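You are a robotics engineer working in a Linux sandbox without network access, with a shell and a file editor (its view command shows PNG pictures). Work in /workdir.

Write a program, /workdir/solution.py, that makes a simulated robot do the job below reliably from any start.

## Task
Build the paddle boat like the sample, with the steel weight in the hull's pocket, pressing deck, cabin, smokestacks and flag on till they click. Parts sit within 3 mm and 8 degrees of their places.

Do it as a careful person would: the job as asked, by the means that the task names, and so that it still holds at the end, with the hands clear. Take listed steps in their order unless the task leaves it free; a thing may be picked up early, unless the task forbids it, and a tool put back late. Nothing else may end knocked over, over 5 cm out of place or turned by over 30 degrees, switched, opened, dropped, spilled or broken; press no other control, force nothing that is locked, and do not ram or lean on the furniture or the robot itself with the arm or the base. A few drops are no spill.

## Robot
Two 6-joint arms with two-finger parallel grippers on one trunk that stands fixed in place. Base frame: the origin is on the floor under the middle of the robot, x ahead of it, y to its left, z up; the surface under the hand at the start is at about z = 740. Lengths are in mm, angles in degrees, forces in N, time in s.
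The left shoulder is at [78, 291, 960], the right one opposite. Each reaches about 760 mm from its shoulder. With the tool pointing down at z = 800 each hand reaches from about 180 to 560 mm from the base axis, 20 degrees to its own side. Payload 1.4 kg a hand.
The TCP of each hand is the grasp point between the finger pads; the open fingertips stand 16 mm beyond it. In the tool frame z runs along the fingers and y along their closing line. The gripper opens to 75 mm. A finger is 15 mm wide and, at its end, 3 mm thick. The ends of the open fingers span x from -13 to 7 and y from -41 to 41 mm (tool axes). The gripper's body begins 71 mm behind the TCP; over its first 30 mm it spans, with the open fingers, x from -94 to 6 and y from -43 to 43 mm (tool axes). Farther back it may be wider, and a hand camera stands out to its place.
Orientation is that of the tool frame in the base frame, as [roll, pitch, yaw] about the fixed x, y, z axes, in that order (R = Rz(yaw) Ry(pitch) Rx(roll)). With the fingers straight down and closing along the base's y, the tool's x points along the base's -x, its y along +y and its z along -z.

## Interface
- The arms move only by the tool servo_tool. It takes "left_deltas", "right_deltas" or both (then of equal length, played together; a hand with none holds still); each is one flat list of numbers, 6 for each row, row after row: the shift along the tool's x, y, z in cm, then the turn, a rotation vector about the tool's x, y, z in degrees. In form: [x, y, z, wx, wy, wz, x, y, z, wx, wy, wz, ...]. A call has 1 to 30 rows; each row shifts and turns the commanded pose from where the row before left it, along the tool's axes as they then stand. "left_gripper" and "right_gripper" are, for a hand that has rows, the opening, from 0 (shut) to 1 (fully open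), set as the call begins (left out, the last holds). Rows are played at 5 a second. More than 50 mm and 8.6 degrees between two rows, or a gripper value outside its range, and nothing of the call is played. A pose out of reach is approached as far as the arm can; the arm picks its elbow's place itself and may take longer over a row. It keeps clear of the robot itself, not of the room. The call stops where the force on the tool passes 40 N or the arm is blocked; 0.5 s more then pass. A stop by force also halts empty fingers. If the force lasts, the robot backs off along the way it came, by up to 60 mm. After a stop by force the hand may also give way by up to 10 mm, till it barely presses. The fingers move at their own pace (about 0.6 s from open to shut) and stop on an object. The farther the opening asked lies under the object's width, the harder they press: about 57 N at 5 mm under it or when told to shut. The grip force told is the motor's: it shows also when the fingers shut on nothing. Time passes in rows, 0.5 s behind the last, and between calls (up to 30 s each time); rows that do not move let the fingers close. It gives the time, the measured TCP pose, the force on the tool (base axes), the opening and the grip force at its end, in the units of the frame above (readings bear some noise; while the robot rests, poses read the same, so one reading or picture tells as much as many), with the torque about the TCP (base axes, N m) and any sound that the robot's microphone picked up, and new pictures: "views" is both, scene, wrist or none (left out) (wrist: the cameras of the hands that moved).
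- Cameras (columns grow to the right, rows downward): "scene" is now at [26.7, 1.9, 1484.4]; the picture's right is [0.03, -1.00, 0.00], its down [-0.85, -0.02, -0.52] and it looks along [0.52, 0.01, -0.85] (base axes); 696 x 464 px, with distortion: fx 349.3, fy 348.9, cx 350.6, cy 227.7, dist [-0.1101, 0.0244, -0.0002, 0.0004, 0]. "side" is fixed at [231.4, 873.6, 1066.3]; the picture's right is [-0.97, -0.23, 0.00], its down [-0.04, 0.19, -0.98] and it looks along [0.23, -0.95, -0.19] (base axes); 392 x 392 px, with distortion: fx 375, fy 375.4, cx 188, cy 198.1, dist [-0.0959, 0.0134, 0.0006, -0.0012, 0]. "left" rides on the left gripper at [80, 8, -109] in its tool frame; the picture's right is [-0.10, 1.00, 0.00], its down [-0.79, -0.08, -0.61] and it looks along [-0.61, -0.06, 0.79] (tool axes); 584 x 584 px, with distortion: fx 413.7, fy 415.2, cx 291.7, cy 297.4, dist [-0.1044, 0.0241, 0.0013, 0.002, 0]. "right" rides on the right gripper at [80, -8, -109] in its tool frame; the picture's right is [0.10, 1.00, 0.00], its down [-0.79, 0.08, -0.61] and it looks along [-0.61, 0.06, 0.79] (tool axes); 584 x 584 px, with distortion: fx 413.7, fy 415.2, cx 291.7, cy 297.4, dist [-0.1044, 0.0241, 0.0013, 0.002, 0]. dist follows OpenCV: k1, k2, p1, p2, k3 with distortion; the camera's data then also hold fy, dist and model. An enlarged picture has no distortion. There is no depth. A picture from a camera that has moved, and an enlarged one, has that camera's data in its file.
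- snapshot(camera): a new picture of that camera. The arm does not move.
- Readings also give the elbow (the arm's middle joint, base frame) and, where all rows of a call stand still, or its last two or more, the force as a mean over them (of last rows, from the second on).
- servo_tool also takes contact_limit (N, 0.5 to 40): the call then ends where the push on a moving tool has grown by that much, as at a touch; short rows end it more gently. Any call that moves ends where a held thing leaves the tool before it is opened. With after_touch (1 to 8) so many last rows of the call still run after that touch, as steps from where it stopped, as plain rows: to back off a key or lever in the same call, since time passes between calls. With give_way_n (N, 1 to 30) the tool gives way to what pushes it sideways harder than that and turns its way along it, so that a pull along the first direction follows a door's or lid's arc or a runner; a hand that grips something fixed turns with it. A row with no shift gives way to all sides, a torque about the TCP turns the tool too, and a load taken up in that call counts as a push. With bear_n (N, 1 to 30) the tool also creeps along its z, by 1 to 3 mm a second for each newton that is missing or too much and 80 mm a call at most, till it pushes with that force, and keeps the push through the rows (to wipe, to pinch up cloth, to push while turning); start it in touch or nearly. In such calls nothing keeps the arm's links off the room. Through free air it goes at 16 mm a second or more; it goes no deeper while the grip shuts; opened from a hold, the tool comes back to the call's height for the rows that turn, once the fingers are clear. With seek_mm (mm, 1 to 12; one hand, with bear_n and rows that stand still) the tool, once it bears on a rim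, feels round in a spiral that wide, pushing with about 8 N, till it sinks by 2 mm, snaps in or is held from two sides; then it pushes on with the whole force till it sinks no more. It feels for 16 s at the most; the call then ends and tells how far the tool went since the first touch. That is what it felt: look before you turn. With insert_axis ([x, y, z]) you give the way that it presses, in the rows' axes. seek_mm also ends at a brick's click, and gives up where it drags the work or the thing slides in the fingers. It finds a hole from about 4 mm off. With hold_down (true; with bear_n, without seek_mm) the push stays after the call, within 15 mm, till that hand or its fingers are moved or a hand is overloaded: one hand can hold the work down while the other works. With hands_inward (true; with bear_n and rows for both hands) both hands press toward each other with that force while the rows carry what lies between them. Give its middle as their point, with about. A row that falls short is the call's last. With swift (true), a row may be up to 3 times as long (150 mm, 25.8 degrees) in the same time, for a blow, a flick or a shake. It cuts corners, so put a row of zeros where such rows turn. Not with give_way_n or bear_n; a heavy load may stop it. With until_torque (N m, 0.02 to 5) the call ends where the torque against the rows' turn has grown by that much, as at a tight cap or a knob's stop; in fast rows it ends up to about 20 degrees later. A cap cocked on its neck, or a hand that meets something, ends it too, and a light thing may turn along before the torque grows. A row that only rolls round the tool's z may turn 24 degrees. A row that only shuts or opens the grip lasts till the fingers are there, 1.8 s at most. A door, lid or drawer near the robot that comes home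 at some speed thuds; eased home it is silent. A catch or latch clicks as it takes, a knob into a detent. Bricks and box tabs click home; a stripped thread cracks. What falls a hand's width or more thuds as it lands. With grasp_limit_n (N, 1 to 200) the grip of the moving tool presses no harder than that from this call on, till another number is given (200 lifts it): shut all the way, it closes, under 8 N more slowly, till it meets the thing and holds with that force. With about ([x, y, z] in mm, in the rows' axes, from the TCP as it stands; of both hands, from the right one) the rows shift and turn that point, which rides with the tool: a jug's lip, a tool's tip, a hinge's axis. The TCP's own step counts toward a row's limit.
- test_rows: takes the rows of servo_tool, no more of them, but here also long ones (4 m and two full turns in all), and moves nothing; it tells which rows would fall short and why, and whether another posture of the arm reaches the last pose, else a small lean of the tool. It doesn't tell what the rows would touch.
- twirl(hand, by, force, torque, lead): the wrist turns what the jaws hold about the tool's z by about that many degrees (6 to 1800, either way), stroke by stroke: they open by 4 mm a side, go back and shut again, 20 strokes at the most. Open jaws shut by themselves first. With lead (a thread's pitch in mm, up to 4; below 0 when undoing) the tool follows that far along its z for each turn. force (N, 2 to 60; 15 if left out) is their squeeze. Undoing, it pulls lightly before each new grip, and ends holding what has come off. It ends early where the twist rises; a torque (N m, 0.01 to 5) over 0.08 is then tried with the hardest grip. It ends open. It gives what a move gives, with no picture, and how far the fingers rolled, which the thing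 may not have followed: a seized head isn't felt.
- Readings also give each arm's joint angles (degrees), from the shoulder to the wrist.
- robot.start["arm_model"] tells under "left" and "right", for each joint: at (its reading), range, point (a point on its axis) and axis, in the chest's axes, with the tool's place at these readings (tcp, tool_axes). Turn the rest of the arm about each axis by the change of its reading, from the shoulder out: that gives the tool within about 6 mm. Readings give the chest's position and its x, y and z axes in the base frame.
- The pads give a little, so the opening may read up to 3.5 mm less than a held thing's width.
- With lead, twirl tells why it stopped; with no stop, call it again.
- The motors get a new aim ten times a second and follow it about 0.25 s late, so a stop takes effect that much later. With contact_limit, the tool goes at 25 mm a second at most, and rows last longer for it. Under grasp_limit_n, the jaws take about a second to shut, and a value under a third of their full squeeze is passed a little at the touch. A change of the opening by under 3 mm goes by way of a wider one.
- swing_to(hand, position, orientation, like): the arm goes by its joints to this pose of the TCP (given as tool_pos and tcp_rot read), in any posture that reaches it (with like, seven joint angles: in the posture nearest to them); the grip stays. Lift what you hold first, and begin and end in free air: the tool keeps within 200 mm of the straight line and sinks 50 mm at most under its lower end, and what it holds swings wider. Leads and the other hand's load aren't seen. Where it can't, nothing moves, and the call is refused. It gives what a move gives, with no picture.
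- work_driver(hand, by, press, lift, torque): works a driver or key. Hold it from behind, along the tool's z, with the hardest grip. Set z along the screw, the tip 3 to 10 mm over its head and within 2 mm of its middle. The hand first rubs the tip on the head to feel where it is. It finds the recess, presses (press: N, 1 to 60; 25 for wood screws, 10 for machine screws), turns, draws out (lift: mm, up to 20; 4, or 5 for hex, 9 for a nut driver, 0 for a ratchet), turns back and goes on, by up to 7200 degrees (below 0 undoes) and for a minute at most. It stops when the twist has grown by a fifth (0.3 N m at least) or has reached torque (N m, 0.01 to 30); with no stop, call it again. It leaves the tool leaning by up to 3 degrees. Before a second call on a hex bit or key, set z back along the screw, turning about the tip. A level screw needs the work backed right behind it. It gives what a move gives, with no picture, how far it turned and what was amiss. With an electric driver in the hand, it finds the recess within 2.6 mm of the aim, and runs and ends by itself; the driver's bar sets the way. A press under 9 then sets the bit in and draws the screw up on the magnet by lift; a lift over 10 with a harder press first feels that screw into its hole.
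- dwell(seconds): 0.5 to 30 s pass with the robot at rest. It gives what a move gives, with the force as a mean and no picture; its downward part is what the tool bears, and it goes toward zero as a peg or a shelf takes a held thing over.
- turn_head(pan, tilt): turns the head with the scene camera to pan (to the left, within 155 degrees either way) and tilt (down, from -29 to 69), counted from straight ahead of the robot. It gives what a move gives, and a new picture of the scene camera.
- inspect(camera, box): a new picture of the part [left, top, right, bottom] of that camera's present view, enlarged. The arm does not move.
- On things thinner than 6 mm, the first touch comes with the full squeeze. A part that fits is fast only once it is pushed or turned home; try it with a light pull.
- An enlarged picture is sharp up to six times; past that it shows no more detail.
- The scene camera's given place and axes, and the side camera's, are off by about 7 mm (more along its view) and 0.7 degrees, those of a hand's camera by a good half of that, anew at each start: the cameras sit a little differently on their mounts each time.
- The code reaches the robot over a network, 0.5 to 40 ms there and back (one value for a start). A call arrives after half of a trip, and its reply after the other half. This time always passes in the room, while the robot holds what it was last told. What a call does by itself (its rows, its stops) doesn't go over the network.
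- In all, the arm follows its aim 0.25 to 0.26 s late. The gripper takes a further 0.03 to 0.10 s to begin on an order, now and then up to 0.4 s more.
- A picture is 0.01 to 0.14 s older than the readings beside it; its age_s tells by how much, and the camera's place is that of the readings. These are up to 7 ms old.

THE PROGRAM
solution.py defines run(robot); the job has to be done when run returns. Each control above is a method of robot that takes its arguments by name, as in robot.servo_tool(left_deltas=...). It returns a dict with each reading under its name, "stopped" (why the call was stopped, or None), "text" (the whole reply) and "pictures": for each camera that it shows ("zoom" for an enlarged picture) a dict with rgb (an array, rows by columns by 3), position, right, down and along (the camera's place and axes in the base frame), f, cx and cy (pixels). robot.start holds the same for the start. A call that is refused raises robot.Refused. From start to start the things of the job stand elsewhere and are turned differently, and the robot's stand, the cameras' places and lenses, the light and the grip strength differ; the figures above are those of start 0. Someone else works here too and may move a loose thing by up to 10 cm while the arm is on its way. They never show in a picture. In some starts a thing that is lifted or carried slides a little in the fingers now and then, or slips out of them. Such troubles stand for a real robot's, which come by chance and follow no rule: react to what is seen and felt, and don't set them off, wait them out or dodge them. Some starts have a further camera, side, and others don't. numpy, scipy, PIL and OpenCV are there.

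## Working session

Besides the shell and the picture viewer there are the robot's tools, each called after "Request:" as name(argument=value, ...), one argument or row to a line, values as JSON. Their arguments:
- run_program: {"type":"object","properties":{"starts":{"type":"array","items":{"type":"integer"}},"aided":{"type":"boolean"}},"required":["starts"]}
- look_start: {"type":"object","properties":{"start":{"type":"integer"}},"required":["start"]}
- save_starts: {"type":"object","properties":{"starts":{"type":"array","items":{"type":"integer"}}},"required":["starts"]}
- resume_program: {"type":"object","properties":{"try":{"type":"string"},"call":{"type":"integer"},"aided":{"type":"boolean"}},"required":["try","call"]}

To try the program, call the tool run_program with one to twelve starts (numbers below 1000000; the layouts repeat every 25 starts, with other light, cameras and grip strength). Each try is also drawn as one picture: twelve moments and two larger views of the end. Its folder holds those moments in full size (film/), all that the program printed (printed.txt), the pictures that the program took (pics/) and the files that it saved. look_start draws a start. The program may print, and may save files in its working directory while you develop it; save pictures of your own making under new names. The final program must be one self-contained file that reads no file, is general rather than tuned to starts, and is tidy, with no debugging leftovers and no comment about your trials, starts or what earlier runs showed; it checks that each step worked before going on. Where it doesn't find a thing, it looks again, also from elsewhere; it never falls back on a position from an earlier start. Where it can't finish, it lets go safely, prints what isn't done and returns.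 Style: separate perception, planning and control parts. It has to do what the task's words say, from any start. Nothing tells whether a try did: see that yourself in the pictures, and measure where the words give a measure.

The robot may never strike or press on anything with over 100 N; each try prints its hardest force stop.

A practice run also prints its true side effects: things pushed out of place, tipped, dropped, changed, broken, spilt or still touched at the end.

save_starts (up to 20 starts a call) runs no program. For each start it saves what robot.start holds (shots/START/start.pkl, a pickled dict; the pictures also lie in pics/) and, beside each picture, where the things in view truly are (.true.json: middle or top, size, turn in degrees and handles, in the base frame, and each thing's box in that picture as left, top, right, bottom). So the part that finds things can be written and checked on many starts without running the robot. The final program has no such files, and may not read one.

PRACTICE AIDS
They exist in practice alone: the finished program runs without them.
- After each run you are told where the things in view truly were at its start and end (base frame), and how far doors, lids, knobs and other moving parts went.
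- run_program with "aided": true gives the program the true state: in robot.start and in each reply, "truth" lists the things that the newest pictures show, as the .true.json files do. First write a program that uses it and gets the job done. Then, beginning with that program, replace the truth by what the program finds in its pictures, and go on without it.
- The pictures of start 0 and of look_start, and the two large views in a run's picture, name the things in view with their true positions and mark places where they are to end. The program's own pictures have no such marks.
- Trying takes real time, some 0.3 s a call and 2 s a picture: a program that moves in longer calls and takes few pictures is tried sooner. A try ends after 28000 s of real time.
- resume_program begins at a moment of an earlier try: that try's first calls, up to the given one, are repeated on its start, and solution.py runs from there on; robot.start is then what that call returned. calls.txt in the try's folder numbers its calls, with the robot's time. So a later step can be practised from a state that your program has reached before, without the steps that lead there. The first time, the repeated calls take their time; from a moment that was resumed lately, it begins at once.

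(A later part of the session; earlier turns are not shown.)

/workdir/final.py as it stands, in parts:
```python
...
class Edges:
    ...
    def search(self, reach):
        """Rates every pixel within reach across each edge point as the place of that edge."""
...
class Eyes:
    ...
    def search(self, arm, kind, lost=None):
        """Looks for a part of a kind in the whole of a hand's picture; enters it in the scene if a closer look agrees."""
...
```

Request:
run_program(
  starts=[301,303,304,305,306,307,308,309,311,312,314,316],
)

```text
start 301: the program ran to its end; ended at 351 s after 244 calls; force stops 0; side effects: none; picture: runs/057_start301/film.png
truly, at the start (base frame, mm): steel weight middle [377.0, 96.0, 753.0], turned 144.0 degrees; paddle wheel axle middle [674.0, -35.0, 758.0], turned -7.0 degrees; orange life ring middle [459.0, -395.0, 757.0], turned 172.0 degrees; white deck middle [595.0, 136.0, 764.0], turned -93.0 degrees; yellow cabin middle [669.0, 171.0, 756.0], turned -80.0 degrees; red smokestack middle [419.0, -117.0, 765.0], turned 36.0 degrees; red smokestack middle [422.0, -294.0, 765.0], turned -95.0 degrees; green flag middle [365.0, -217.0, 763.0], turned -41.0 degrees; blue hull middle [525.0, -94.0, 766.0], turned -90.0 degrees; boat work board middle [518.0, -100.0, 750.0], turned -90.0 degrees; sample boat middle [595.0, -343.0, 793.0], turned -90.0 degrees; red pennant middle [420.0, 345.0, 782.0], turned -90.0 degrees; yellow hopper middle [490.0, 348.0, 773.0], turned -90.0 degrees; red pennant middle [420.0, 408.0, 782.0], turned -90.0 degrees
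truly, at the end (base frame, mm): steel weight middle [524.0, -74.0, 761.0], turned 90.0 degrees; paddle wheel axle middle [524.0, -73.0, 772.0], turned -90.0 degrees; orange life ring middle [523.0, -34.0, 788.0], turned -108.0 degrees; white deck middle [525.0, -93.0, 788.0], turned -90.0 degrees; yellow cabin middle [524.0, -86.0, 799.0], turned -90.0 degrees; red smokestack middle [524.0, -71.0, 821.0], turned 38.0 degrees; red smokestack middle [525.0, -101.0, 821.0], turned -39.0 degrees; green flag middle [525.0, -145.0, 807.0], turned -89.0 degrees; red pennant middle [420.0, 345.0, 782.0], turned -90.0 degrees; red pennant middle [420.0, 408.0, 782.0], turned -90.0 degrees; yellow hopper middle [490.0, 348.0, 773.0], turned -90.0 degrees
The boat is built.

start 303: the program ran to its end; ended at 443 s after 313 calls; force stops 0; side effects: none; picture: runs/057_start303/film.png
truly, at the start (base frame, mm): steel weight middle [354.0, -148.0, 757.0], turned 38.0 degrees; paddle wheel axle middle [449.0, 219.0, 770.0], turned 89.0 degrees; orange life ring middle [321.0, -305.0, 745.0], turned -32.0 degrees; white deck middle [603.0, 6.0, 762.0], turned 77.0 degrees; yellow cabin middle [349.0, 226.0, 768.0], turned 169.0 degrees; red smokestack middle [473.0, 27.0, 765.0], turned 60.0 degrees; red smokestack middle [422.0, -450.0, 765.0], turned -42.0 degrees; green flag middle [389.0, -238.0, 775.0], turned -7.0 degrees; red pennant middle [370.0, 345.0, 782.0], turned -90.0 degrees; red pennant middle [370.0, 408.0, 782.0], turned -90.0 degrees; yellow hopper middle [440.0, 348.0, 773.0], turned -90.0 degrees; purple pail middle [372.0, 482.0, 766.0], turned -90.0 degrees; green sieve middle [432.0, 443.0, 760.0], turned -90.0 degrees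; sample mill middle [543.0, 389.0, 878.0], turned -90.0 degrees; white catch pan middle [380.0, 555.0, 760.0], turned -2.0 degrees; teal mill foot middle [465.0, 579.0, 767.0], turned -90.0 degrees
truly, at the end (base frame, mm): steel weight middle [474.0, -73.0, 761.0], turned 90.0 degrees; paddle wheel axle middle [475.0, -73.0, 772.0], turned 89.0 degrees; orange life ring middle [473.0, -35.0, 788.0], turned -105.0 degrees; white deck middle [474.0, -93.0, 788.0], turned -90.0 degrees; yellow cabin middle [474.0, -86.0, 799.0], turned 89.0 degrees; red smokestack middle [475.0, -71.0, 821.0], turned 44.0 degrees; red smokestack middle [474.0, -101.0, 821.0], turned 45.0 degrees; green flag middle [474.0, -145.0, 807.0], turned -90.0 degrees; red pennant middle [370.0, 345.0, 782.0], turned -90.0 degrees; sample mill middle [543.0, 389.0, 878.0], turned -90.0 degrees; red pennant middle [370.0, 408.0, 782.0], turned -90.0 degrees; yellow hopper middle [440.0, 348.0, 773.0], turned -90.0 degrees; purple pail middle [372.0, 482.0, 766.0], turned -90.0 degrees; green sieve middle [432.0, 443.0, 760.0], turned -90.0 degrees
Setback: stopped in row 7 (right hand): the held thing left the tool; the commanded pose is now the measured one.
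The boat is built.

start 304: the program ran to its end; ended at 411 s after 271 calls; force stops 0; side effects: none; picture: runs/057_start304/film.png
truly, at the start (base frame, mm): steel weight middle [464.0, 35.0, 757.0], turned -87.0 degrees; paddle wheel axle middle [481.0, 318.0, 770.0], turned -140.0 degrees; orange life ring middle [648.0, 38.0, 757.0], turned -43.0 degrees; white deck middle [678.0, 233.0, 764.0], turned 105.0 degrees; yellow cabin middle [451.0, 214.0, 768.0], turned 41.0 degrees; red smokestack middle [448.0, -216.0, 765.0], turned 132.0 degrees; red smokestack middle [514.0, -267.0, 765.0], turned -155.0 degrees; green flag middle [496.0, -204.0, 775.0], turned -48.0 degrees; blue hull middle [575.0, 56.0, 766.0], turned -90.0 degrees; boat work board middle [568.0, 50.0, 750.0], turned -90.0 degrees; red pennant middle [470.0, 495.0, 782.0], turned -90.0 degrees
truly, at the end (base frame, mm): steel weight middle [574.0, 77.0, 761.0], turned -90.0 degrees; paddle wheel axle middle [576.0, 76.0, 772.0], turned -90.0 degrees; orange life ring middle [575.0, 116.0, 788.0], turned -29.0 degrees; white deck middle [575.0, 57.0, 788.0], turned -90.0 degrees; yellow cabin middle [575.0, 64.0, 799.0], turned 90.0 degrees; red smokestack middle [575.0, 79.0, 821.0], turned 162.0 degrees; red smokestack middle [575.0, 49.0, 821.0], turned -110.0 degrees; green flag middle [575.0, 5.0, 807.0], turned -89.0 degrees
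The boat is built.

start 305: the program ran to its end; ended at 446 s after 298 calls; force stops 0; side effects: none; picture: runs/057_start305/film.png
truly, at the start (base frame, mm): steel weight middle [383.0, 78.0, 757.0], turned -111.0 degrees; paddle wheel axle middle [455.0, 319.0, 769.0], turned -118.0 degrees; orange life ring middle [344.0, -87.0, 757.0], turned 146.0 degrees; white deck middle [551.0, 151.0, 764.0], turned 108.0 degrees; yellow cabin middle [571.0, -1.0, 768.0], turned -4.0 degrees; red smokestack middle [373.0, 17.0, 765.0], turned 120.0 degrees; red smokestack middle [456.0, -311.0, 765.0], turned 64.0 degrees; green flag middle [334.0, -210.0, 775.0], turned -174.0 degrees; blue hull middle [475.0, -44.0, 766.0], turned -90.0 degrees; boat work board middle [468.0, -50.0, 750.0], turned -90.0 degrees; red pennant middle [370.0, 395.0, 782.0], turned -90.0 degrees; sample boat middle [545.0, -293.0, 793.0], turned -90.0 degrees; yellow hopper middle [440.0, 398.0, 773.0], turned -90.0 degrees; red pennant middle [370.0, 458.0, 782.0], turned -90.0 degrees; sample mill middle [543.0, 439.0, 878.0], turned -90.0 degrees
truly, at the end (base frame, mm): steel weight middle [475.0, -25.0, 761.0], turned -90.0 degrees; paddle wheel axle middle [474.0, -25.0, 772.0], turned -90.0 degrees; orange life ring middle [476.0, 15.0, 788.0], turned 159.0 degrees; white deck middle [475.0, -44.0, 788.0], turned -90.0 degrees; yellow cabin middle [475.0, -37.0, 799.0], turned -90.0 degrees; red smokestack middle [475.0, -22.0, 821.0], turned 106.0 degrees; red smokestack middle [475.0, -52.0, 821.0], turned 124.0 degrees; green flag middle [475.0, -96.0, 807.0], turned -90.0 degrees; red pennant middle [370.0, 395.0, 782.0], turned -90.0 degrees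; yellow hopper middle [440.0, 398.0, 773.0], turned -90.0 degrees; sample mill middle [543.0, 439.0, 878.0], turned -90.0 degrees; red pennant middle [370.0, 458.0, 782.0], turned -90.0 degrees
Setback: the steel weight is not where it was.
The boat is built.

start 306: the program ran to its end; ended at 421 s after 270 calls; force stops 0; side effects: none; picture: runs/057_start306/film.png
truly, at the start (base frame, mm): steel weight middle [384.0, 196.0, 757.0], turned -21.0 degrees; paddle wheel axle middle [309.0, 313.0, 770.0], turned -17.0 degrees; orange life ring middle [335.0, -225.0, 757.0], turned 157.0 degrees; white deck middle [495.0, 236.0, 764.0], turned -93.0 degrees; yellow cabin middle [506.0, 55.0, 768.0], turned 102.0 degrees; red smokestack middle [505.0, 129.0, 765.0], turned 134.0 degrees; red smokestack middle [265.0, 162.0, 753.0], turned 35.0 degrees; green flag middle [321.0, -337.0, 775.0], turned -147.0 degrees; blue hull middle [425.0, 6.0, 766.0], turned -90.0 degrees; boat work board middle [418.0, 0.0, 750.0], turned -90.0 degrees; sample boat middle [495.0, -243.0, 793.0], turned -90.0 degrees; red pennant middle [320.0, 445.0, 782.0], turned -90.0 degrees; yellow hopper middle [390.0, 448.0, 773.0], turned -90.0 degrees; sample mill middle [493.0, 489.0, 878.0], turned -90.0 degrees; red pennant middle [320.0, 508.0, 782.0], turned -90.0 degrees; green sieve middle [382.0, 543.0, 760.0], turned -90.0 degrees
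truly, at the end (base frame, mm): steel weight middle [424.0, 25.0, 761.0], turned -90.0 degrees; paddle wheel axle middle [425.0, 24.0, 772.0], turned -90.0 degrees; orange life ring middle [423.0, 64.0, 788.0], turned -147.0 degrees; white deck middle [425.0, 6.0, 788.0], turned -90.0 degrees; yellow cabin middle [425.0, 13.0, 799.0], turned 91.0 degrees; red smokestack middle [424.0, 28.0, 821.0], turned 136.0 degrees; red smokestack middle [425.0, -2.0, 821.0], turned 34.0 degrees; green flag middle [425.0, -46.0, 807.0], turned -90.0 degrees; sample mill middle [493.0, 489.0, 878.0], turned -90.0 degrees; red pennant middle [320.0, 445.0, 782.0], turned -90.0 degrees; yellow hopper middle [390.0, 448.0, 773.0], turned -90.0 degrees; sample boat middle [495.0, -243.0, 793.0], turned -90.0 degrees
Setback: the steel weight is not where it was.
The boat is built.

start 307: the program ran to its end; ended at 362 s after 234 calls; force stops 0; side effects: none; picture: runs/057_start307/film.png
truly, at the start (base frame, mm): steel weight middle [364.0, -68.0, 745.0], turned -71.0 degrees; paddle wheel axle middle [482.0, 217.0, 771.0], turned 47.0 degrees; orange life ring middle [435.0, -164.0, 757.0], turned 68.0 degrees; white deck middle [595.0, 136.0, 764.0], turned -93.0 degrees; yellow cabin middle [503.0, 51.0, 768.0], turned -49.0 degrees; red smokestack middle [413.0, -359.0, 765.0], turned -163.0 degrees; red smokestack middle [431.0, 42.0, 765.0], turned -122.0 degrees; green flag middle [396.0, -245.0, 775.0], turned 103.0 degrees; red pennant middle [420.0, 345.0, 782.0], turned -90.0 degrees; blue hull middle [525.0, -94.0, 766.0], turned -90.0 degrees; boat work board middle [518.0, -100.0, 750.0], turned -90.0 degrees; yellow hopper middle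 [490.0, 348.0, 773.0], turned -90.0 degrees; red pennant middle [420.0, 408.0, 782.0], turned -90.0 degrees; sample boat middle [595.0, -343.0, 793.0], turned -90.0 degrees; sample mill middle [593.0, 389.0, 878.0], turned -90.0 degrees; green sieve middle [482.0, 443.0, 760.0], turned -90.0 degrees
truly, at the end (base frame, mm): steel weight middle [525.0, -76.0, 761.0], turned 90.0 degrees; paddle wheel axle middle [524.0, -75.0, 772.0], turned 90.0 degrees; orange life ring middle [525.0, -35.0, 788.0], turned -45.0 degrees; white deck middle [524.0, -94.0, 788.0], turned -90.0 degrees; yellow cabin middle [524.0, -87.0, 799.0], turned -90.0 degrees; red smokestack middle [524.0, -102.0, 821.0], turned -85.0 degrees; red smokestack middle [524.0, -72.0, 821.0], turned -138.0 degrees; green flag middle [524.0, -146.0, 807.0], turned -89.0 degrees; red pennant middle [420.0, 345.0, 782.0], turned -90.0 degrees; red pennant middle [420.0, 408.0, 782.0], turned -90.0 degrees; yellow hopper middle [490.0, 348.0, 773.0], turned -90.0 degrees
Setback: the life ring is not where it was.
The boat is built.

start 308: the program ran to its end; ended at 335 s after 237 calls; force stops 0; side effects: none; picture: runs/057_start308/film.png
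truly, at the start (base frame, mm): steel weight middle [460.0, 27.0, 757.0], turned -175.0 degrees; paddle wheel axle middle [421.0, 378.0, 770.0], turned -69.0 degrees; orange life ring middle [610.0, 56.0, 757.0], turned 174.0 degrees; white deck middle [457.0, 247.0, 764.0], turned -116.0 degrees; yellow cabin middle [598.0, 153.0, 768.0], turned 80.0 degrees; red smokestack middle [510.0, -206.0, 765.0], turned -130.0 degrees; red smokestack middle [473.0, -52.0, 765.0], turned -45.0 degrees; green flag middle [432.0, -281.0, 775.0], turned -167.0 degrees; blue hull middle [525.0, 56.0, 766.0], turned -90.0 degrees; boat work board middle [518.0, 50.0, 750.0], turned -90.0 degrees; red pennant middle [420.0, 495.0, 782.0], turned -90.0 degrees; sample boat middle [595.0, -193.0, 793.0], turned -90.0 degrees; yellow hopper middle [490.0, 498.0, 773.0], turned -90.0 degrees
truly, at the end (base frame, mm): steel weight middle [524.0, 74.0, 761.0], turned 90.0 degrees; paddle wheel axle middle [525.0, 75.0, 772.0], turned 90.0 degrees; orange life ring middle [525.0, 114.0, 788.0], turned 177.0 degrees; white deck middle [525.0, 56.0, 788.0], turned -90.0 degrees; yellow cabin middle [525.0, 63.0, 799.0], turned 90.0 degrees; red smokestack middle [525.0, 48.0, 821.0], turned -85.0 degrees; red smokestack middle [524.0, 78.0, 821.0], turned -42.0 degrees; green flag middle [525.0, 4.0, 807.0], turned -89.0 degrees
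Setback: the paddle wheel axle is not where it was.
The boat is built.

start 309: the program ran to its end; ended at 386 s after 266 calls; force stops 0; side effects: none; picture: runs/057_start309/film.png
truly, at the start (base frame, mm): steel weight middle [594.0, -15.0, 757.0], turned -51.0 degrees; paddle wheel axle middle [511.0, 351.0, 770.0], turned 87.0 degrees; orange life ring middle [353.0, -262.0, 757.0], turned 28.0 degrees; white deck middle [577.0, 227.0, 764.0], turned -118.0 degrees; yellow cabin middle [371.0, 343.0, 768.0], turned 76.0 degrees; red smokestack middle [458.0, 201.0, 765.0], turned -56.0 degrees; red smokestack middle [353.0, 35.0, 765.0], turned 66.0 degrees; green flag middle [439.0, -220.0, 775.0], turned -7.0 degrees; red pennant middle [370.0, 445.0, 782.0], turned -90.0 degrees; red pennant middle [370.0, 508.0, 782.0], turned -90.0 degrees; blue hull middle [475.0, 6.0, 766.0], turned -90.0 degrees; purple pail middle [372.0, 582.0, 766.0], turned -90.0 degrees; boat work board middle [468.0, 0.0, 750.0], turned -90.0 degrees; yellow hopper middle [440.0, 448.0, 773.0], turned -90.0 degrees; green sieve middle [432.0, 543.0, 760.0], turned -90.0 degrees; sample boat middle [545.0, -243.0, 793.0], turned -90.0 degrees
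truly, at the end (base frame, mm): steel weight middle [474.0, 25.0, 761.0], turned -90.0 degrees; paddle wheel axle middle [474.0, 26.0, 772.0], turned 90.0 degrees; orange life ring middle [475.0, 67.0, 788.0], turned 68.0 degrees; white deck middle [475.0, 7.0, 788.0], turned -89.0 degrees; yellow cabin middle [475.0, 14.0, 799.0], turned -90.0 degrees; red smokestack middle [475.0, -1.0, 821.0], turned -100.0 degrees; red smokestack middle [475.0, 29.0, 821.0], turned 127.0 degrees; green flag middle [475.0, -45.0, 807.0], turned -89.0 degrees; red pennant middle [370.0, 445.0, 782.0], turned -90.0 degrees; yellow hopper middle [440.0, 448.0, 773.0], turned -90.0 degrees; sample mill middle [543.0, 489.0, 878.0], turned -90.0 degrees
Setback: the smokestack is not where it was.
The boat is built.

start 311: the program ran to its end; ended at 401 s after 277 calls; force stops 0; side effects: none; picture: runs/057_start311/film.png
truly, at the start (base frame, mm): steel weight middle [371.0, 95.0, 752.0], turned 46.0 degrees; paddle wheel axle middle [623.0, 25.0, 765.0], turned -103.0 degrees; orange life ring middle [463.0, -109.0, 757.0], turned -9.0 degrees; white deck middle [595.0, 149.0, 764.0], turned 78.0 degrees; yellow cabin middle [457.0, 166.0, 768.0], turned -130.0 degrees; red smokestack middle [422.0, 0.0, 765.0], turned 53.0 degrees; red smokestack middle [507.0, -302.0, 765.0], turned -121.0 degrees; green flag middle [514.0, -387.0, 775.0], turned -17.0 degrees; blue hull middle [525.0, -44.0, 766.0], turned -90.0 degrees; sample boat middle [595.0, -293.0, 793.0], turned -90.0 degrees; boat work board middle [518.0, -50.0, 750.0], turned -90.0 degrees; red pennant middle [420.0, 395.0, 782.0], turned -90.0 degrees; yellow hopper middle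 [490.0, 398.0, 773.0], turned -90.0 degrees; red pennant middle [420.0, 458.0, 782.0], turned -90.0 degrees
truly, at the end (base frame, mm): steel weight middle [524.0, -23.0, 761.0], turned 90.0 degrees; paddle wheel axle middle [526.0, -24.0, 772.0], turned -90.0 degrees; orange life ring middle [525.0, 18.0, 788.0], turned -28.0 degrees; white deck middle [524.0, -43.0, 788.0], turned -90.0 degrees; yellow cabin middle [524.0, -36.0, 799.0], turned -90.0 degrees; red smokestack middle [524.0, -21.0, 821.0], turned 39.0 degrees; red smokestack middle [524.0, -51.0, 821.0], turned -58.0 degrees; green flag middle [524.0, -95.0, 807.0], turned -89.0 degrees; red pennant middle [420.0, 395.0, 782.0], turned -90.0 degrees
Setback: the steel weight lies otherwise than planned.
The boat is built.

start 312: the program ran to its end; ended at 409 s after 278 calls; force stops 0; side effects: none; picture: runs/057_start312/film.png
truly, at the start (base frame, mm): steel weight middle [424.0, 325.0, 752.0], turned -166.0 degrees; paddle wheel axle middle [595.0, 370.0, 770.0], turned -118.0 degrees; orange life ring middle [426.0, -24.0, 751.0], turned 138.0 degrees; white deck middle [702.0, 294.0, 762.0], turned -85.0 degrees; yellow cabin middle [459.0, 60.0, 768.0], turned 102.0 degrees; red smokestack middle [516.0, 106.0, 765.0], turned 71.0 degrees; red smokestack middle [513.0, -300.0, 765.0], turned -16.0 degrees; green flag middle [558.0, -283.0, 775.0], turned 174.0 degrees; blue hull middle [575.0, 56.0, 766.0], turned -90.0 degrees; boat work board middle [568.0, 50.0, 750.0], turned -90.0 degrees; sample boat middle [645.0, -193.0, 793.0], turned -90.0 degrees; red pennant middle [470.0, 495.0, 782.0], turned -90.0 degrees
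truly, at the end (base frame, mm): steel weight middle [574.0, 75.0, 761.0], turned -90.0 degrees; paddle wheel axle middle [575.0, 75.0, 772.0], turned -91.0 degrees; orange life ring middle [576.0, 115.0, 788.0], turned -114.0 degrees; white deck middle [574.0, 56.0, 788.0], turned -90.0 degrees; yellow cabin middle [574.0, 63.0, 799.0], turned 90.0 degrees; red smokestack middle [575.0, 78.0, 821.0], turned 56.0 degrees; red smokestack middle [574.0, 48.0, 821.0], turned 31.0 degrees; green flag middle [575.0, 4.0, 807.0], turned -89.0 degrees
Setback: the paddle wheel axle is not where it was.
Setback: the life ring lies otherwise than planned.
The boat is built.

start 314: the program ran to its end; ended at 334 s after 237 calls; force stops 0; side effects: none; picture: runs/057_start314/film.png
truly, at the start (base frame, mm): steel weight middle [416.0, 166.0, 757.0], turned 32.0 degrees; paddle wheel axle middle [643.0, 93.0, 765.0], turned 88.0 degrees; orange life ring middle [438.0, 16.0, 757.0], turned -117.0 degrees; white deck middle [599.0, 235.0, 764.0], turned -31.0 degrees; yellow cabin middle [392.0, 280.0, 768.0], turned 85.0 degrees; red smokestack middle [420.0, 87.0, 765.0], turned -84.0 degrees; red smokestack middle [459.0, -51.0, 765.0], turned -33.0 degrees; green flag middle [441.0, -295.0, 775.0], turned -152.0 degrees; red pennant middle [420.0, 495.0, 782.0], turned -90.0 degrees; yellow hopper middle [490.0, 498.0, 773.0], turned -90.0 degrees; boat work board middle [518.0, 50.0, 750.0], turned -90.0 degrees; blue hull middle [525.0, 56.0, 766.0], turned -90.0 degrees; red pennant middle [420.0, 558.0, 782.0], turned -90.0 degrees; sample mill middle [593.0, 539.0, 878.0], turned -90.0 degrees; green sieve middle [482.0, 593.0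, 760.0], turned -90.0 degrees; sample boat middle [595.0, -193.0, 793.0], turned -90.0 degrees
truly, at the end (base frame, mm): steel weight middle [524.0, 74.0, 761.0], turned -91.0 degrees; paddle wheel axle middle [525.0, 75.0, 772.0], turned -91.0 degrees; orange life ring middle [525.0, 115.0, 788.0], turned -129.0 degrees; white deck middle [524.0, 56.0, 788.0], turned -90.0 degrees; yellow cabin middle [525.0, 63.0, 799.0], turned 90.0 degrees; red smokestack middle [525.0, 78.0, 821.0], turned -83.0 degrees; red smokestack middle [524.0, 48.0, 821.0], turned -46.0 degrees; green flag middle [524.0, 4.0, 807.0], turned -89.0 degrees
The boat is built.

start 316: the program ran to its end; ended at 429 s after 295 calls; force stops 0; side effects: none; picture: runs/057_start316/film.png
truly, at the start (base frame, mm): steel weight middle [421.0, 13.0, 749.0], turned -105.0 degrees; paddle wheel axle middle [478.0, 60.0, 770.0], turned 179.0 degrees; orange life ring middle [504.0, -60.0, 757.0], turned 13.0 degrees; white deck middle [659.0, 97.0, 764.0], turned -83.0 degrees; yellow cabin middle [472.0, 309.0, 768.0], turned 173.0 degrees; red smokestack middle [462.0, -337.0, 765.0], turned 108.0 degrees; red smokestack middle [464.0, -250.0, 765.0], turned 77.0 degrees; green flag middle [540.0, -205.0, 775.0], turned -164.0 degrees; blue hull middle [575.0, -44.0, 766.0], turned -90.0 degrees; boat work board middle [568.0, -50.0, 750.0], turned -90.0 degrees; red pennant middle [470.0, 395.0, 782.0], turned -90.0 degrees; yellow hopper middle [540.0, 398.0, 773.0], turned -90.0 degrees; red pennant middle [470.0, 458.0, 782.0], turned -90.0 degrees; sample boat middle [645.0, -293.0, 793.0], turned -90.0 degrees
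truly, at the end (base frame, mm): steel weight middle [574.0, -24.0, 761.0], turned -90.0 degrees; paddle wheel axle middle [576.0, -24.0, 772.0], turned 90.0 degrees; orange life ring middle [573.0, 16.0, 788.0], turned -23.0 degrees; white deck middle [575.0, -43.0, 788.0], turned -90.0 degrees; yellow cabin middle [575.0, -36.0, 799.0], turned 90.0 degrees; red smokestack middle [575.0, -51.0, 821.0], turned 178.0 degrees; red smokestack middle [575.0, -21.0, 821.0], turned 107.0 degrees; green flag middle [575.0, -95.0, 807.0], turned -88.0 degrees
The boat is built.
```

Request:
run_program(
  starts=[317,318,319,320,321,322,323,324,325,326,327,328],
)

```text
start 317: the program ran to its end; ended at 466 s after 298 calls; force stops 0; side effects: none; picture: runs/058_start317/film.png
truly, at the start (base frame, mm): steel weight middle [497.0, 50.0, 757.0], turned 36.0 degrees; paddle wheel axle middle [552.0, 264.0, 770.0], turned 65.0 degrees; orange life ring middle [541.0, -199.0, 757.0], turned 75.0 degrees; white deck middle [695.0, 236.0, 764.0], turned -93.0 degrees; yellow cabin middle [478.0, 163.0, 765.0], turned 64.0 degrees; red smokestack middle [526.0, -317.0, 765.0], turned 63.0 degrees; red smokestack middle [617.0, -120.0, 765.0], turned -125.0 degrees; green flag middle [587.0, -312.0, 775.0], turned 30.0 degrees; red pennant middle [520.0, 445.0, 782.0], turned -90.0 degrees; red pennant middle [520.0, 508.0, 782.0], turned -90.0 degrees; purple pail middle [522.0, 582.0, 766.0], turned -90.0 degrees; boat work board middle [618.0, 0.0, 750.0], turned -90.0 degrees; yellow hopper middle [590.0, 448.0, 773.0], turned -90.0 degrees; blue hull middle [625.0, 6.0, 766.0], turned -90.0 degrees; green sieve middle [582.0, 543.0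, 760.0], turned -90.0 degrees; white catch pan middle [530.0, 655.0, 760.0], turned -2.0 degrees
truly, at the end (base frame, mm): steel weight middle [624.0, 26.0, 761.0], turned 90.0 degrees; paddle wheel axle middle [624.0, 26.0, 772.0], turned 90.0 degrees; orange life ring middle [625.0, 65.0, 788.0], turned 94.0 degrees; white deck middle [624.0, 7.0, 788.0], turned -90.0 degrees; yellow cabin middle [624.0, 14.0, 799.0], turned 90.0 degrees; red smokestack middle [624.0, -1.0, 821.0], turned 113.0 degrees; red smokestack middle [624.0, 29.0, 821.0], turned -107.0 degrees; green flag middle [624.0, -45.0, 807.0], turned -90.0 degrees
Setback: the life ring does not sit right.
Setback: the life ring does not sit right.
Setback: the smokestack is not where it was.
The boat is built.

start 318: the program ran to its end; ended at 440 s after 307 calls; force stops 0; side effects: none; picture: runs/058_start318/film.png
truly, at the start (base frame, mm): steel weight middle [319.0, 66.0, 749.0], turned 78.0 degrees; paddle wheel axle middle [351.0, 341.0, 765.0], turned -90.0 degrees; orange life ring middle [540.0, -4.0, 757.0], turned 158.0 degrees; white deck middle [610.0, 152.0, 760.0], turned -91.0 degrees; yellow cabin middle [552.0, 327.0, 768.0], turned 168.0 degrees; red smokestack middle [380.0, -17.0, 765.0], turned 50.0 degrees; red smokestack middle [414.0, -331.0, 765.0], turned -73.0 degrees; green flag middle [332.0, -300.0, 763.0], turned 35.0 degrees; blue hull middle [475.0, 6.0, 766.0], turned -90.0 degrees; boat work board middle [468.0, 0.0, 750.0], turned -90.0 degrees; sample boat middle [545.0, -243.0, 793.0], turned -90.0 degrees; red pennant middle [370.0, 445.0, 782.0], turned -90.0 degrees; yellow hopper middle [440.0, 448.0, 773.0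], turned -90.0 degrees; red pennant middle [370.0, 508.0, 782.0], turned -90.0 degrees
truly, at the end (base frame, mm): steel weight middle [474.0, 25.0, 761.0], turned 89.0 degrees; paddle wheel axle middle [475.0, 26.0, 772.0], turned -91.0 degrees; orange life ring middle [475.0, 64.0, 788.0], turned 144.0 degrees; white deck middle [475.0, 6.0, 788.0], turned -91.0 degrees; yellow cabin middle [475.0, 13.0, 799.0], turned 89.0 degrees; red smokestack middle [475.0, 28.0, 821.0], turned 65.0 degrees; red smokestack middle [475.0, -2.0, 821.0], turned -9.0 degrees; green flag middle [474.0, -46.0, 807.0], turned -89.0 degrees; red pennant middle [370.0, 445.0, 782.0], turned -90.0 degrees; yellow hopper middle [440.0, 448.0, 773.0], turned -90.0 degrees
The boat is built.

start 319: the program ran to its end; ended at 471 s after 324 calls; force stops 0; side effects: none; picture: runs/058_start319/film.png
truly, at the start (base frame, mm): steel weight middle [448.0, -39.0, 757.0], turned -125.0 degrees; paddle wheel axle middle [473.0, 351.0, 770.0], turned -19.0 degrees; orange life ring middle [540.0, -305.0, 757.0], turned -99.0 degrees; white deck middle [617.0, 341.0, 764.0], turned 123.0 degrees; yellow cabin middle [469.0, 122.0, 768.0], turned 175.0 degrees; red smokestack middle [689.0, 146.0, 765.0], turned 142.0 degrees; red smokestack middle [426.0, -202.0, 749.0], turned -92.0 degrees; green flag middle [666.0, -74.0, 775.0], turned -153.0 degrees; red pennant middle [470.0, 495.0, 782.0], turned -90.0 degrees; red pennant middle [470.0, 558.0, 782.0], turned -90.0 degrees; yellow hopper middle [540.0, 498.0, 773.0], turned -90.0 degrees; purple pail middle [472.0, 632.0, 766.0], turned -90.0 degrees; green sieve middle [532.0, 593.0, 760.0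], turned -90.0 degrees; sample boat middle [645.0, -193.0, 793.0], turned -90.0 degrees; white catch pan middle [480.0, 705.0, 760.0], turned -2.0 degrees; sample mill middle [643.0, 539.0, 878.0], turned -90.0 degrees
truly, at the end (base frame, mm): steel weight middle [574.0, 77.0, 761.0], turned -90.0 degrees; paddle wheel axle middle [575.0, 76.0, 772.0], turned -90.0 degrees; orange life ring middle [575.0, 117.0, 788.0], turned -27.0 degrees; white deck middle [574.0, 57.0, 788.0], turned -90.0 degrees; yellow cabin middle [574.0, 64.0, 799.0], turned -90.0 degrees; red smokestack middle [574.0, 79.0, 821.0], turned 144.0 degrees; red smokestack middle [574.0, 49.0, 821.0], turned -157.0 degrees; green flag middle [575.0, 5.0, 807.0], turned -89.0 degrees
Setback: the life ring does not sit right.
The boat is built.

start 320: the program ran to its end; ended at 361 s after 239 calls; force stops 0; side effects: none; picture: runs/058_start320/film.png
truly, at the start (base frame, mm): steel weight middle [319.0, 158.0, 745.0], turned 114.0 degrees; paddle wheel axle middle [467.0, 244.0, 770.0], turned -27.0 degrees; orange life ring middle [558.0, -71.0, 757.0], turned 96.0 degrees; white deck middle [557.0, 166.0, 764.0], turned -95.0 degrees; yellow cabin middle [463.0, 82.0, 768.0], turned 0.0 degrees; red smokestack middle [356.0, -153.0, 765.0], turned 11.0 degrees; red smokestack middle [378.0, -368.0, 765.0], turned 3.0 degrees; green flag middle [317.0, -257.0, 763.0], turned 173.0 degrees; blue hull middle [475.0, -44.0, 766.0], turned -90.0 degrees; boat work board middle [468.0, -50.0, 750.0], turned -90.0 degrees; red pennant middle [370.0, 395.0, 782.0], turned -90.0 degrees; sample boat middle [545.0, -293.0, 793.0], turned -90.0 degrees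; yellow hopper middle [440.0, 398.0, 773.0], turned -90.0 degrees; red pennant middle [370.0, 458.0, 782.0], turned -90.0 degrees; sample mill middle [543.0, 439.0, 878.0], turned -90.0 degrees
truly, at the end (base frame, mm): steel weight middle [474.0, -25.0, 761.0], turned 89.0 degrees; paddle wheel axle middle [475.0, -25.0, 772.0], turned -90.0 degrees; orange life ring middle [474.0, 14.0, 788.0], turned 61.0 degrees; white deck middle [474.0, -44.0, 788.0], turned -90.0 degrees; yellow cabin middle [474.0, -37.0, 799.0], turned -90.0 degrees; red smokestack middle [474.0, -22.0, 821.0], turned 11.0 degrees; red smokestack middle [474.0, -52.0, 821.0], turned 78.0 degrees; green flag middle [474.0, -96.0, 807.0], turned -90.0 degrees; red pennant middle [370.0, 395.0, 782.0], turned -90.0 degrees; yellow hopper middle [440.0, 398.0, 773.0], turned -90.0 degrees; sample mill middle [543.0, 439.0, 878.0], turned -90.0 degrees; red pennant middle [370.0, 458.0, 782.0], turned -90.0 degrees
The boat is built.

start 321: the program ran to its end; ended at 480 s after 340 calls; force stops 0; side effects: none; picture: runs/058_start321/film.png
truly, at the start (base frame, mm): steel weight middle [637.0, 73.0, 757.0], turned 40.0 degrees; paddle wheel axle middle [475.0, 41.0, 770.0], turned 170.0 degrees; orange life ring middle [569.0, -277.0, 757.0], turned -19.0 degrees; white deck middle [622.0, 159.0, 764.0], turned -160.0 degrees; yellow cabin middle [455.0, 236.0, 768.0], turned 46.0 degrees; red smokestack middle [488.0, -39.0, 765.0], turned -113.0 degrees; red smokestack middle [476.0, -164.0, 765.0], turned 123.0 degrees; green flag middle [481.0, -339.0, 775.0], turned 52.0 degrees; boat work board middle [568.0, -50.0, 750.0], turned -90.0 degrees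; blue hull middle [575.0, -44.0, 766.0], turned -90.0 degrees; sample boat middle [645.0, -293.0, 793.0], turned -90.0 degrees; red pennant middle [470.0, 395.0, 782.0], turned -90.0 degrees; yellow hopper middle [540.0, 398.0, 773.0], turned -90.0 degrees; red pennant middle [470.0, 458.0, 782.0], turned -90.0 degrees
truly, at the end (base frame, mm): steel weight middle [574.0, -25.0, 761.0], turned 89.0 degrees; paddle wheel axle middle [575.0, -25.0, 772.0], turned 90.0 degrees; orange life ring middle [574.0, 14.0, 788.0], turned 24.0 degrees; white deck middle [575.0, -44.0, 788.0], turned -91.0 degrees; yellow cabin middle [575.0, -37.0, 799.0], turned 89.0 degrees; red smokestack middle [575.0, -22.0, 821.0], turned -117.0 degrees; red smokestack middle [575.0, -52.0, 821.0], turned 172.0 degrees; green flag middle [574.0, -96.0, 807.0], turned -91.0 degrees
Setback: the deck is not where it was.
The boat is built.

start 322: the program ran to its end; ended at 416 s after 278 calls; force stops 0; side effects: none; picture: runs/058_start322/film.png
truly, at the start (base frame, mm): steel weight middle [510.0, 233.0, 757.0], turned -130.0 degrees; paddle wheel axle middle [542.0, 396.0, 770.0], turned -105.0 degrees; orange life ring middle [525.0, -171.0, 757.0], turned 2.0 degrees; white deck middle [731.0, 332.0, 764.0], turned -53.0 degrees; yellow cabin middle [735.0, 152.0, 768.0], turned 145.0 degrees; red smokestack middle [464.0, -160.0, 753.0], turned 155.0 degrees; red smokestack middle [553.0, -315.0, 765.0], turned 65.0 degrees; green flag middle [470.0, -63.0, 763.0], turned 171.0 degrees; red pennant middle [520.0, 495.0, 782.0], turned -90.0 degrees; red pennant middle [520.0, 558.0, 782.0], turned -90.0 degrees; purple pail middle [522.0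, 632.0, 766.0], turned -90.0 degrees; yellow hopper middle [590.0, 498.0, 773.0], turned -90.0 degrees; green sieve middle [582.0, 593.0, 760.0], turned -90.0 degrees; white catch pan middle [530.0, 705.0, 760.0], turned -2.0 degrees
truly, at the end (base frame, mm): steel weight middle [624.0, 76.0, 761.0], turned -90.0 degrees; paddle wheel axle middle [624.0, 77.0, 772.0], turned -90.0 degrees; orange life ring middle [624.0, 117.0, 788.0], turned 5.0 degrees; white deck middle [624.0, 57.0, 788.0], turned -90.0 degrees; yellow cabin middle [624.0, 64.0, 799.0], turned 90.0 degrees; red smokestack middle [624.0, 79.0, 821.0], turned -175.0 degrees; red smokestack middle [624.0, 49.0, 821.0], turned 112.0 degrees; green flag middle [624.0, 5.0, 807.0], turned -91.0 degrees
The boat is built.

start 323: the program ran to its end; ended at 450 s after 307 calls; force stops 0; side effects: none; picture: runs/058_start323/film.png
truly, at the start (base frame, mm): steel weight middle [433.0, 204.0, 757.0], turned -135.0 degrees; paddle wheel axle middle [535.0, 376.0, 770.0], turned -10.0 degrees; orange life ring middle [392.0, 25.0, 757.0], turned 98.0 degrees; white deck middle [603.0, 67.0, 762.0], turned 57.0 degrees; yellow cabin middle [609.0, 311.0, 764.0], turned 159.0 degrees; red smokestack middle [358.0, 128.0, 765.0], turned -35.0 degrees; red smokestack middle [397.0, -84.0, 765.0], turned 110.0 degrees; green flag middle [324.0, -187.0, 763.0], turned 141.0 degrees; red pennant middle [370.0, 495.0, 782.0], turned -90.0 degrees; red pennant middle [370.0, 558.0, 782.0], turned -90.0 degrees; blue hull middle [475.0, 56.0, 766.0], turned -90.0 degrees; boat work board middle [467.0, 50.0, 750.0], turned -90.0 degrees; purple pail middle [372.0, 632.0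, 766.0], turned -90.0 degrees; yellow hopper middle [440.0, 498.0, 773.0], turned -90.0 degrees; green sieve middle [432.0, 593.0, 760.0], turned -90.0 degrees; sample mill middle [543.0, 539.0, 878.0], turned -90.0 degrees
truly, at the end (base frame, mm): steel weight middle [474.0, 76.0, 761.0], turned 90.0 degrees; paddle wheel axle middle [474.0, 76.0, 772.0], turned -91.0 degrees; orange life ring middle [474.0, 117.0, 788.0], turned 56.0 degrees; white deck middle [474.0, 57.0, 788.0], turned -90.0 degrees; yellow cabin middle [474.0, 64.0, 799.0], turned 90.0 degrees; red smokestack middle [474.0, 79.0, 821.0], turned -39.0 degrees; red smokestack middle [474.0, 49.0, 821.0], turned 93.0 degrees; green flag middle [474.0, 5.0, 807.0], turned -90.0 degrees
The boat is built.

start 324: the program ran to its end; ended at 385 s after 263 calls; force stops 0; side effects: none; picture: runs/058_start324/film.png
truly, at the start (base frame, mm): steel weight middle [626.0, 250.0, 757.0], turned 160.0 degrees; paddle wheel axle middle [484.0, 268.0, 770.0], turned -98.0 degrees; orange life ring middle [382.0, -166.0, 752.0], turned -154.0 degrees; white deck middle [642.0, 132.0, 764.0], turned 109.0 degrees; yellow cabin middle [615.0, 332.0, 768.0], turned 57.0 degrees; red smokestack middle [455.0, 116.0, 765.0], turned -4.0 degrees; red smokestack middle [406.0, -227.0, 765.0], turned -37.0 degrees; green flag middle [437.0, -134.0, 775.0], turned -67.0 degrees; red pennant middle [420.0, 495.0, 782.0], turned -90.0 degrees; red pennant middle [420.0, 558.0, 782.0], turned -90.0 degrees; yellow hopper middle [490.0, 498.0, 773.0], turned -90.0 degrees; purple pail middle [422.0, 632.0, 766.0], turned -90.0 degrees; green sieve middle [482.0, 593.0, 760.0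], turned -90.0 degrees; sample mill middle [593.0, 539.0, 878.0], turned -90.0 degrees; white catch pan middle [430.0, 705.0, 760.0], turned -2.0 degrees; boat work board middle [518.0, 50.0, 750.0], turned -90.0 degrees
truly, at the end (base frame, mm): steel weight middle [524.0, 75.0, 761.0], turned 90.0 degrees; paddle wheel axle middle [524.0, 75.0, 772.0], turned -90.0 degrees; orange life ring middle [524.0, 115.0, 788.0], turned -37.0 degrees; white deck middle [524.0, 56.0, 788.0], turned -90.0 degrees; yellow cabin middle [524.0, 63.0, 799.0], turned 90.0 degrees; red smokestack middle [525.0, 78.0, 821.0], turned -3.0 degrees; red smokestack middle [524.0, 48.0, 821.0], turned 11.0 degrees; green flag middle [524.0, 4.0, 807.0], turned -90.0 degrees
The boat is built.

start 325: the program ran to its end; ended at 362 s after 247 calls; force stops 0; side effects: none; picture: runs/058_start325/film.png
truly, at the start (base frame, mm): steel weight middle [358.0, 34.0, 757.0], turned -34.0 degrees; paddle wheel axle middle [408.0, 253.0, 770.0], turned 130.0 degrees; orange life ring middle [375.0, 105.0, 757.0], turned -118.0 degrees; white deck middle [591.0, 246.0, 764.0], turned -102.0 degrees; yellow cabin middle [465.0, 232.0, 768.0], turned -85.0 degrees; red smokestack middle [342.0, -89.0, 765.0], turned 144.0 degrees; red smokestack middle [466.0, -278.0, 765.0], turned -60.0 degrees; green flag middle [392.0, -266.0, 775.0], turned 78.0 degrees; red pennant middle [370.0, 495.0, 782.0], turned -90.0 degrees; red pennant middle [370.0, 558.0, 782.0], turned -90.0 degrees; yellow hopper middle [440.0, 498.0, 773.0], turned -90.0 degrees; purple pail middle [372.0, 632.0, 766.0], turned -90.0 degrees; green sieve middle [432.0, 593.0, 760.0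], turned -90.0 degrees; boat work board middle [468.0, 50.0, 750.0], turned -90.0 degrees; blue hull middle [475.0, 56.0, 766.0], turned -90.0 degrees; sample mill middle [543.0, 539.0, 878.0], turned -90.0 degrees
truly, at the end (base frame, mm): steel weight middle [474.0, 77.0, 761.0], turned -91.0 degrees; paddle wheel axle middle [477.0, 76.0, 772.0], turned 89.0 degrees; orange life ring middle [476.0, 116.0, 788.0], turned -148.0 degrees; white deck middle [475.0, 57.0, 788.0], turned -91.0 degrees; yellow cabin middle [475.0, 64.0, 799.0], turned -91.0 degrees; red smokestack middle [475.0, 79.0, 821.0], turned 173.0 degrees; red smokestack middle [475.0, 49.0, 821.0], turned -21.0 degrees; green flag middle [474.0, 5.0, 807.0], turned -90.0 degrees; red pennant middle [370.0, 495.0, 782.0], turned -90.0 degrees
Setback: the smokestack is not where it was.
The boat is built.

start 326: the program ran to its end; ended at 379 s after 267 calls; force stops 0; side effects: none; picture: runs/058_start326/film.png
truly, at the start (base frame, mm): steel weight middle [377.0, 96.0, 753.0], turned 144.0 degrees; paddle wheel axle middle [674.0, -35.0, 758.0], turned -7.0 degrees; orange life ring middle [459.0, -395.0, 757.0], turned 172.0 degrees; white deck middle [595.0, 136.0, 764.0], turned -93.0 degrees; yellow cabin middle [669.0, 171.0, 756.0], turned -80.0 degrees; red smokestack middle [419.0, -117.0, 765.0], turned 36.0 degrees; red smokestack middle [422.0, -294.0, 765.0], turned -95.0 degrees; green flag middle [365.0, -217.0, 763.0], turned -41.0 degrees; red pennant middle [420.0, 408.0, 782.0], turned -90.0 degrees; red pennant middle [420.0, 345.0, 782.0], turned -90.0 degrees; purple pail middle [422.0, 482.0, 766.0], turned -90.0 degrees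; yellow hopper middle [490.0, 348.0, 773.0], turned -90.0 degrees; green sieve middle [482.0, 443.0, 760.0], turned -90.0 degrees; white catch pan middle [430.0, 555.0, 760.0], turned -2.0 degrees; boat work board middle [518.0, -100.0, 750.0], turned -90.0 degrees; blue hull middle [525.0, -94.0, 766.0], turned -90.0 degrees
truly, at the end (base frame, mm): steel weight middle [524.0, -74.0, 761.0], turned 90.0 degrees; paddle wheel axle middle [525.0, -74.0, 772.0], turned -90.0 degrees; orange life ring middle [525.0, -34.0, 788.0], turned -111.0 degrees; white deck middle [524.0, -93.0, 788.0], turned -90.0 degrees; yellow cabin middle [524.0, -86.0, 799.0], turned -90.0 degrees; red smokestack middle [524.0, -71.0, 821.0], turned 35.0 degrees; red smokestack middle [524.0, -101.0, 821.0], turned -36.0 degrees; green flag middle [524.0, -145.0, 807.0], turned -89.0 degrees; red pennant middle [420.0, 345.0, 782.0], turned -90.0 degrees; red pennant middle [420.0, 408.0, 782.0], turned -90.0 degrees; yellow hopper middle [490.0, 348.0, 773.0], turned -90.0 degrees
Setback: the cabin is not where it was.
The boat is built.

start 327: the program ran to its end; ended at 398 s after 278 calls; force stops 0; side effects: none; picture: runs/058_start327/film.png
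truly, at the start (base frame, mm): steel weight middle [600.0, -260.0, 753.0], turned 109.0 degrees; paddle wheel axle middle [568.0, 59.0, 765.0], turned -157.0 degrees; orange life ring middle [282.0, -250.0, 757.0], turned 170.0 degrees; white deck middle [599.0, -168.0, 764.0], turned -41.0 degrees; yellow cabin middle [475.0, -351.0, 768.0], turned 30.0 degrees; red smokestack middle [353.0, -228.0, 765.0], turned 155.0 degrees; red smokestack middle [181.0, -471.0, 765.0], turned 65.0 degrees; green flag middle [409.0, -367.0, 775.0], turned 149.0 degrees; sample boat middle [284.0, -487.0, 793.0], turned -135.0 degrees; blue hull middle [411.0, -260.0, 766.0], turned -135.0 degrees; boat work board middle [401.0, -260.0, 750.0], turned -135.0 degrees
truly, at the end (base frame, mm): steel weight middle [426.0, -247.0, 761.0], turned -135.0 degrees; paddle wheel axle middle [424.0, -248.0, 772.0], turned 45.0 degrees; orange life ring middle [452.0, -218.0, 788.0], turned 169.0 degrees; white deck middle [412.0, -261.0, 788.0], turned -135.0 degrees; yellow cabin middle [417.0, -256.0, 799.0], turned 45.0 degrees; red smokestack middle [427.0, -245.0, 821.0], turned 111.0 degrees; red smokestack middle [406.0, -266.0, 821.0], turned 128.0 degrees; green flag middle [375.0, -297.0, 807.0], turned -135.0 degrees; sample boat middle [284.0, -487.0, 793.0], turned -135.0 degrees; blue hull middle [412.0, -261.0, 766.0], turned -135.0 degrees
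The boat is built.

start 328: the program ran to its end; ended at 380 s after 272 calls; force stops 0; side effects: none; picture: runs/058_start328/film.png
truly, at the start (base frame, mm): steel weight middle [354.0, -148.0, 757.0], turned 38.0 degrees; paddle wheel axle middle [449.0, 219.0, 770.0], turned 89.0 degrees; orange life ring middle [321.0, -305.0, 745.0], turned -32.0 degrees; white deck middle [603.0, 6.0, 762.0], turned 77.0 degrees; yellow cabin middle [349.0, 226.0, 768.0], turned 169.0 degrees; red smokestack middle [473.0, 27.0, 765.0], turned 60.0 degrees; red smokestack middle [422.0, -450.0, 765.0], turned -42.0 degrees; green flag middle [389.0, -238.0, 775.0], turned -7.0 degrees; red pennant middle [370.0, 345.0, 782.0], turned -90.0 degrees; red pennant middle [370.0, 408.0, 782.0], turned -90.0 degrees; yellow hopper middle [440.0, 348.0, 773.0], turned -90.0 degrees; purple pail middle [372.0, 482.0, 766.0], turned -90.0 degrees; green sieve middle [432.0, 443.0, 760.0], turned -90.0 degrees; sample mill middle [543.0, 389.0, 878.0], turned -90.0 degrees; white catch pan middle [380.0, 555.0, 760.0], turned -2.0 degrees; sample boat middle [545.0, -343.0, 793.0], turned -90.0 degrees
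truly, at the end (base frame, mm): steel weight middle [474.0, -74.0, 761.0], turned 90.0 degrees; paddle wheel axle middle [474.0, -73.0, 772.0], turned 90.0 degrees; orange life ring middle [473.0, -35.0, 788.0], turned -105.0 degrees; white deck middle [474.0, -93.0, 788.0], turned -90.0 degrees; yellow cabin middle [474.0, -86.0, 799.0], turned 90.0 degrees; red smokestack middle [474.0, -71.0, 821.0], turned 45.0 degrees; red smokestack middle [474.0, -101.0, 821.0], turned 32.0 degrees; green flag middle [474.0, -145.0, 807.0], turned -90.0 degrees; red pennant middle [370.0, 345.0, 782.0], turned -90.0 degrees; sample mill middle [543.0, 389.0, 878.0], turned -90.0 degrees; red pennant middle [370.0, 408.0, 782.0], turned -90.0 degrees; yellow hopper middle [440.0, 348.0, 773.0], turned -90.0 degrees; purple pail middle [372.0, 482.0, 766.0], turned -90.0 degrees
The boat is built.
```

```bash
cd /workdir; for r in 317 319; do echo == $r; awk '/PLAN life ring/{f=1} /PLAN cabin/{f=0} f' runs/058_start$r/log.txt | grep "PLAN\|RESULT\|SETBACK\|lowered\|sunk\|gripped" | cut -c1-170; done; echo; grep -h "RESULT life ring" runs/05[1-8]_*/log.txt | python -c "
import sys,re,numpy as np
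R=[]
for l in sys.stdin:
    m=re.search(r'\[([^\]]*)\] (\S+)',l);R.append(list(map(float,m.group(1).split()))+[float(m.group(2))])
R=np.array(R);print(len(R));print(np.sort(np.linalg.norm(R[:,:3],axis=1))[-14:].round(1));print(np.sort(R[:,3])[-10:]);print(R[:,2].mean(),R[:,2].std())"
```

```text
== 317
100   158 PLAN life ring right 5.92 final True w 28 52.00 38.00 [204.9 -84.5   5. ] tilt [49.9 50. ]
108   175 gripped 25.40 28
116   186 sunk 0.80 [0. 0.] [ 0.1  0.2 15.5 -0.6  0.3 -0.3] [-3.5 -2.1  1.7]
118   189 lowered [-0.5  1.9  0.3  1.2  0.5  0.1] [1.8 1.8 2.6]
122   193 RESULT life ring [-0.8  2.2 -0.2] 0.68 clicked False
122   193 SETBACK Setback('the life ring does not sit right') 
122   193 PLAN life ring left 4.43 final True w 28 52.00 44.00 [-59.8   2.2  34.8] tilt [39.3 40. ]
130   211 gripped 26.20 28
132   213 lowered [ 1.2  1.8  0.4  0.4  0.4 -0.4] [ 2.5 -0.9  2.8]
136   216 RESULT life ring [1.3 2.  0.1] 0.06 clicked False
136   216 SETBACK Setback('the life ring does not sit right') 
136   216 PLAN life ring left 4.53 final True w 28 52.00 52.00 [-57.7   2.   35.1] tilt [45. 45.]
142   224 gripped 26.70 28
144   226 lowered [ 0.8  0.6  0.8  0.3 -0.5 -0.1] [ 6.5 -2.2 -0.6]
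148   230 RESULT life ring [1.  0.7 0.5] 0.06 clicked False
== 319
132   193 PLAN life ring right 0.62 final False w 28 52.00 52.00 [359.8 -35.8   5. ] tilt [14.9 15. ]
139   210 gripped 26.50 28
148   222 PLAN life ring left 2.56 final True w 28 52.00 44.00 [123.8 -96.5   4.9] tilt [30. 30.]
157   238 gripped 25.00 28
164   248 sunk 0.80 [0. 0.] [-0.2 -0.9 11.9 -0.7  0.2  0. ] [-3.2  3.   0. ]
166   250 lowered [ 0.9  2.2  0.1  0.3 -0.2 -0. ] [ 4.2 -1.   3.1]
170   253 RESULT life ring [ 0.9  2.1 -0.1] 0.29 clicked False
170   253 SETBACK Setback('the life ring does not sit right') 
170   253 PLAN life ring left 3.42 final True w 28 52.00 44.00 [-58.1   2.1  34.9] tilt [29.8 30. ]
177   262 gripped 24.80 28
179   263 lowered [ 0.9  1.3  0.5 -0.2  0.3  0.1] [-8.7  2.3  1. ]
183   267 RESULT life ring [1.1 1.4 0.3] 0.34 clicked False

63
[1.6 1.6 1.7 1.7 1.7 1.8 1.8 1.8 1.9 2.  2.3 2.3 2.4 2.9]
[0.41 0.42 0.43 0.45 0.46 0.46 0.49 0.51 0.62 0.68]
0.2619047619047619 0.2802655041821364
```

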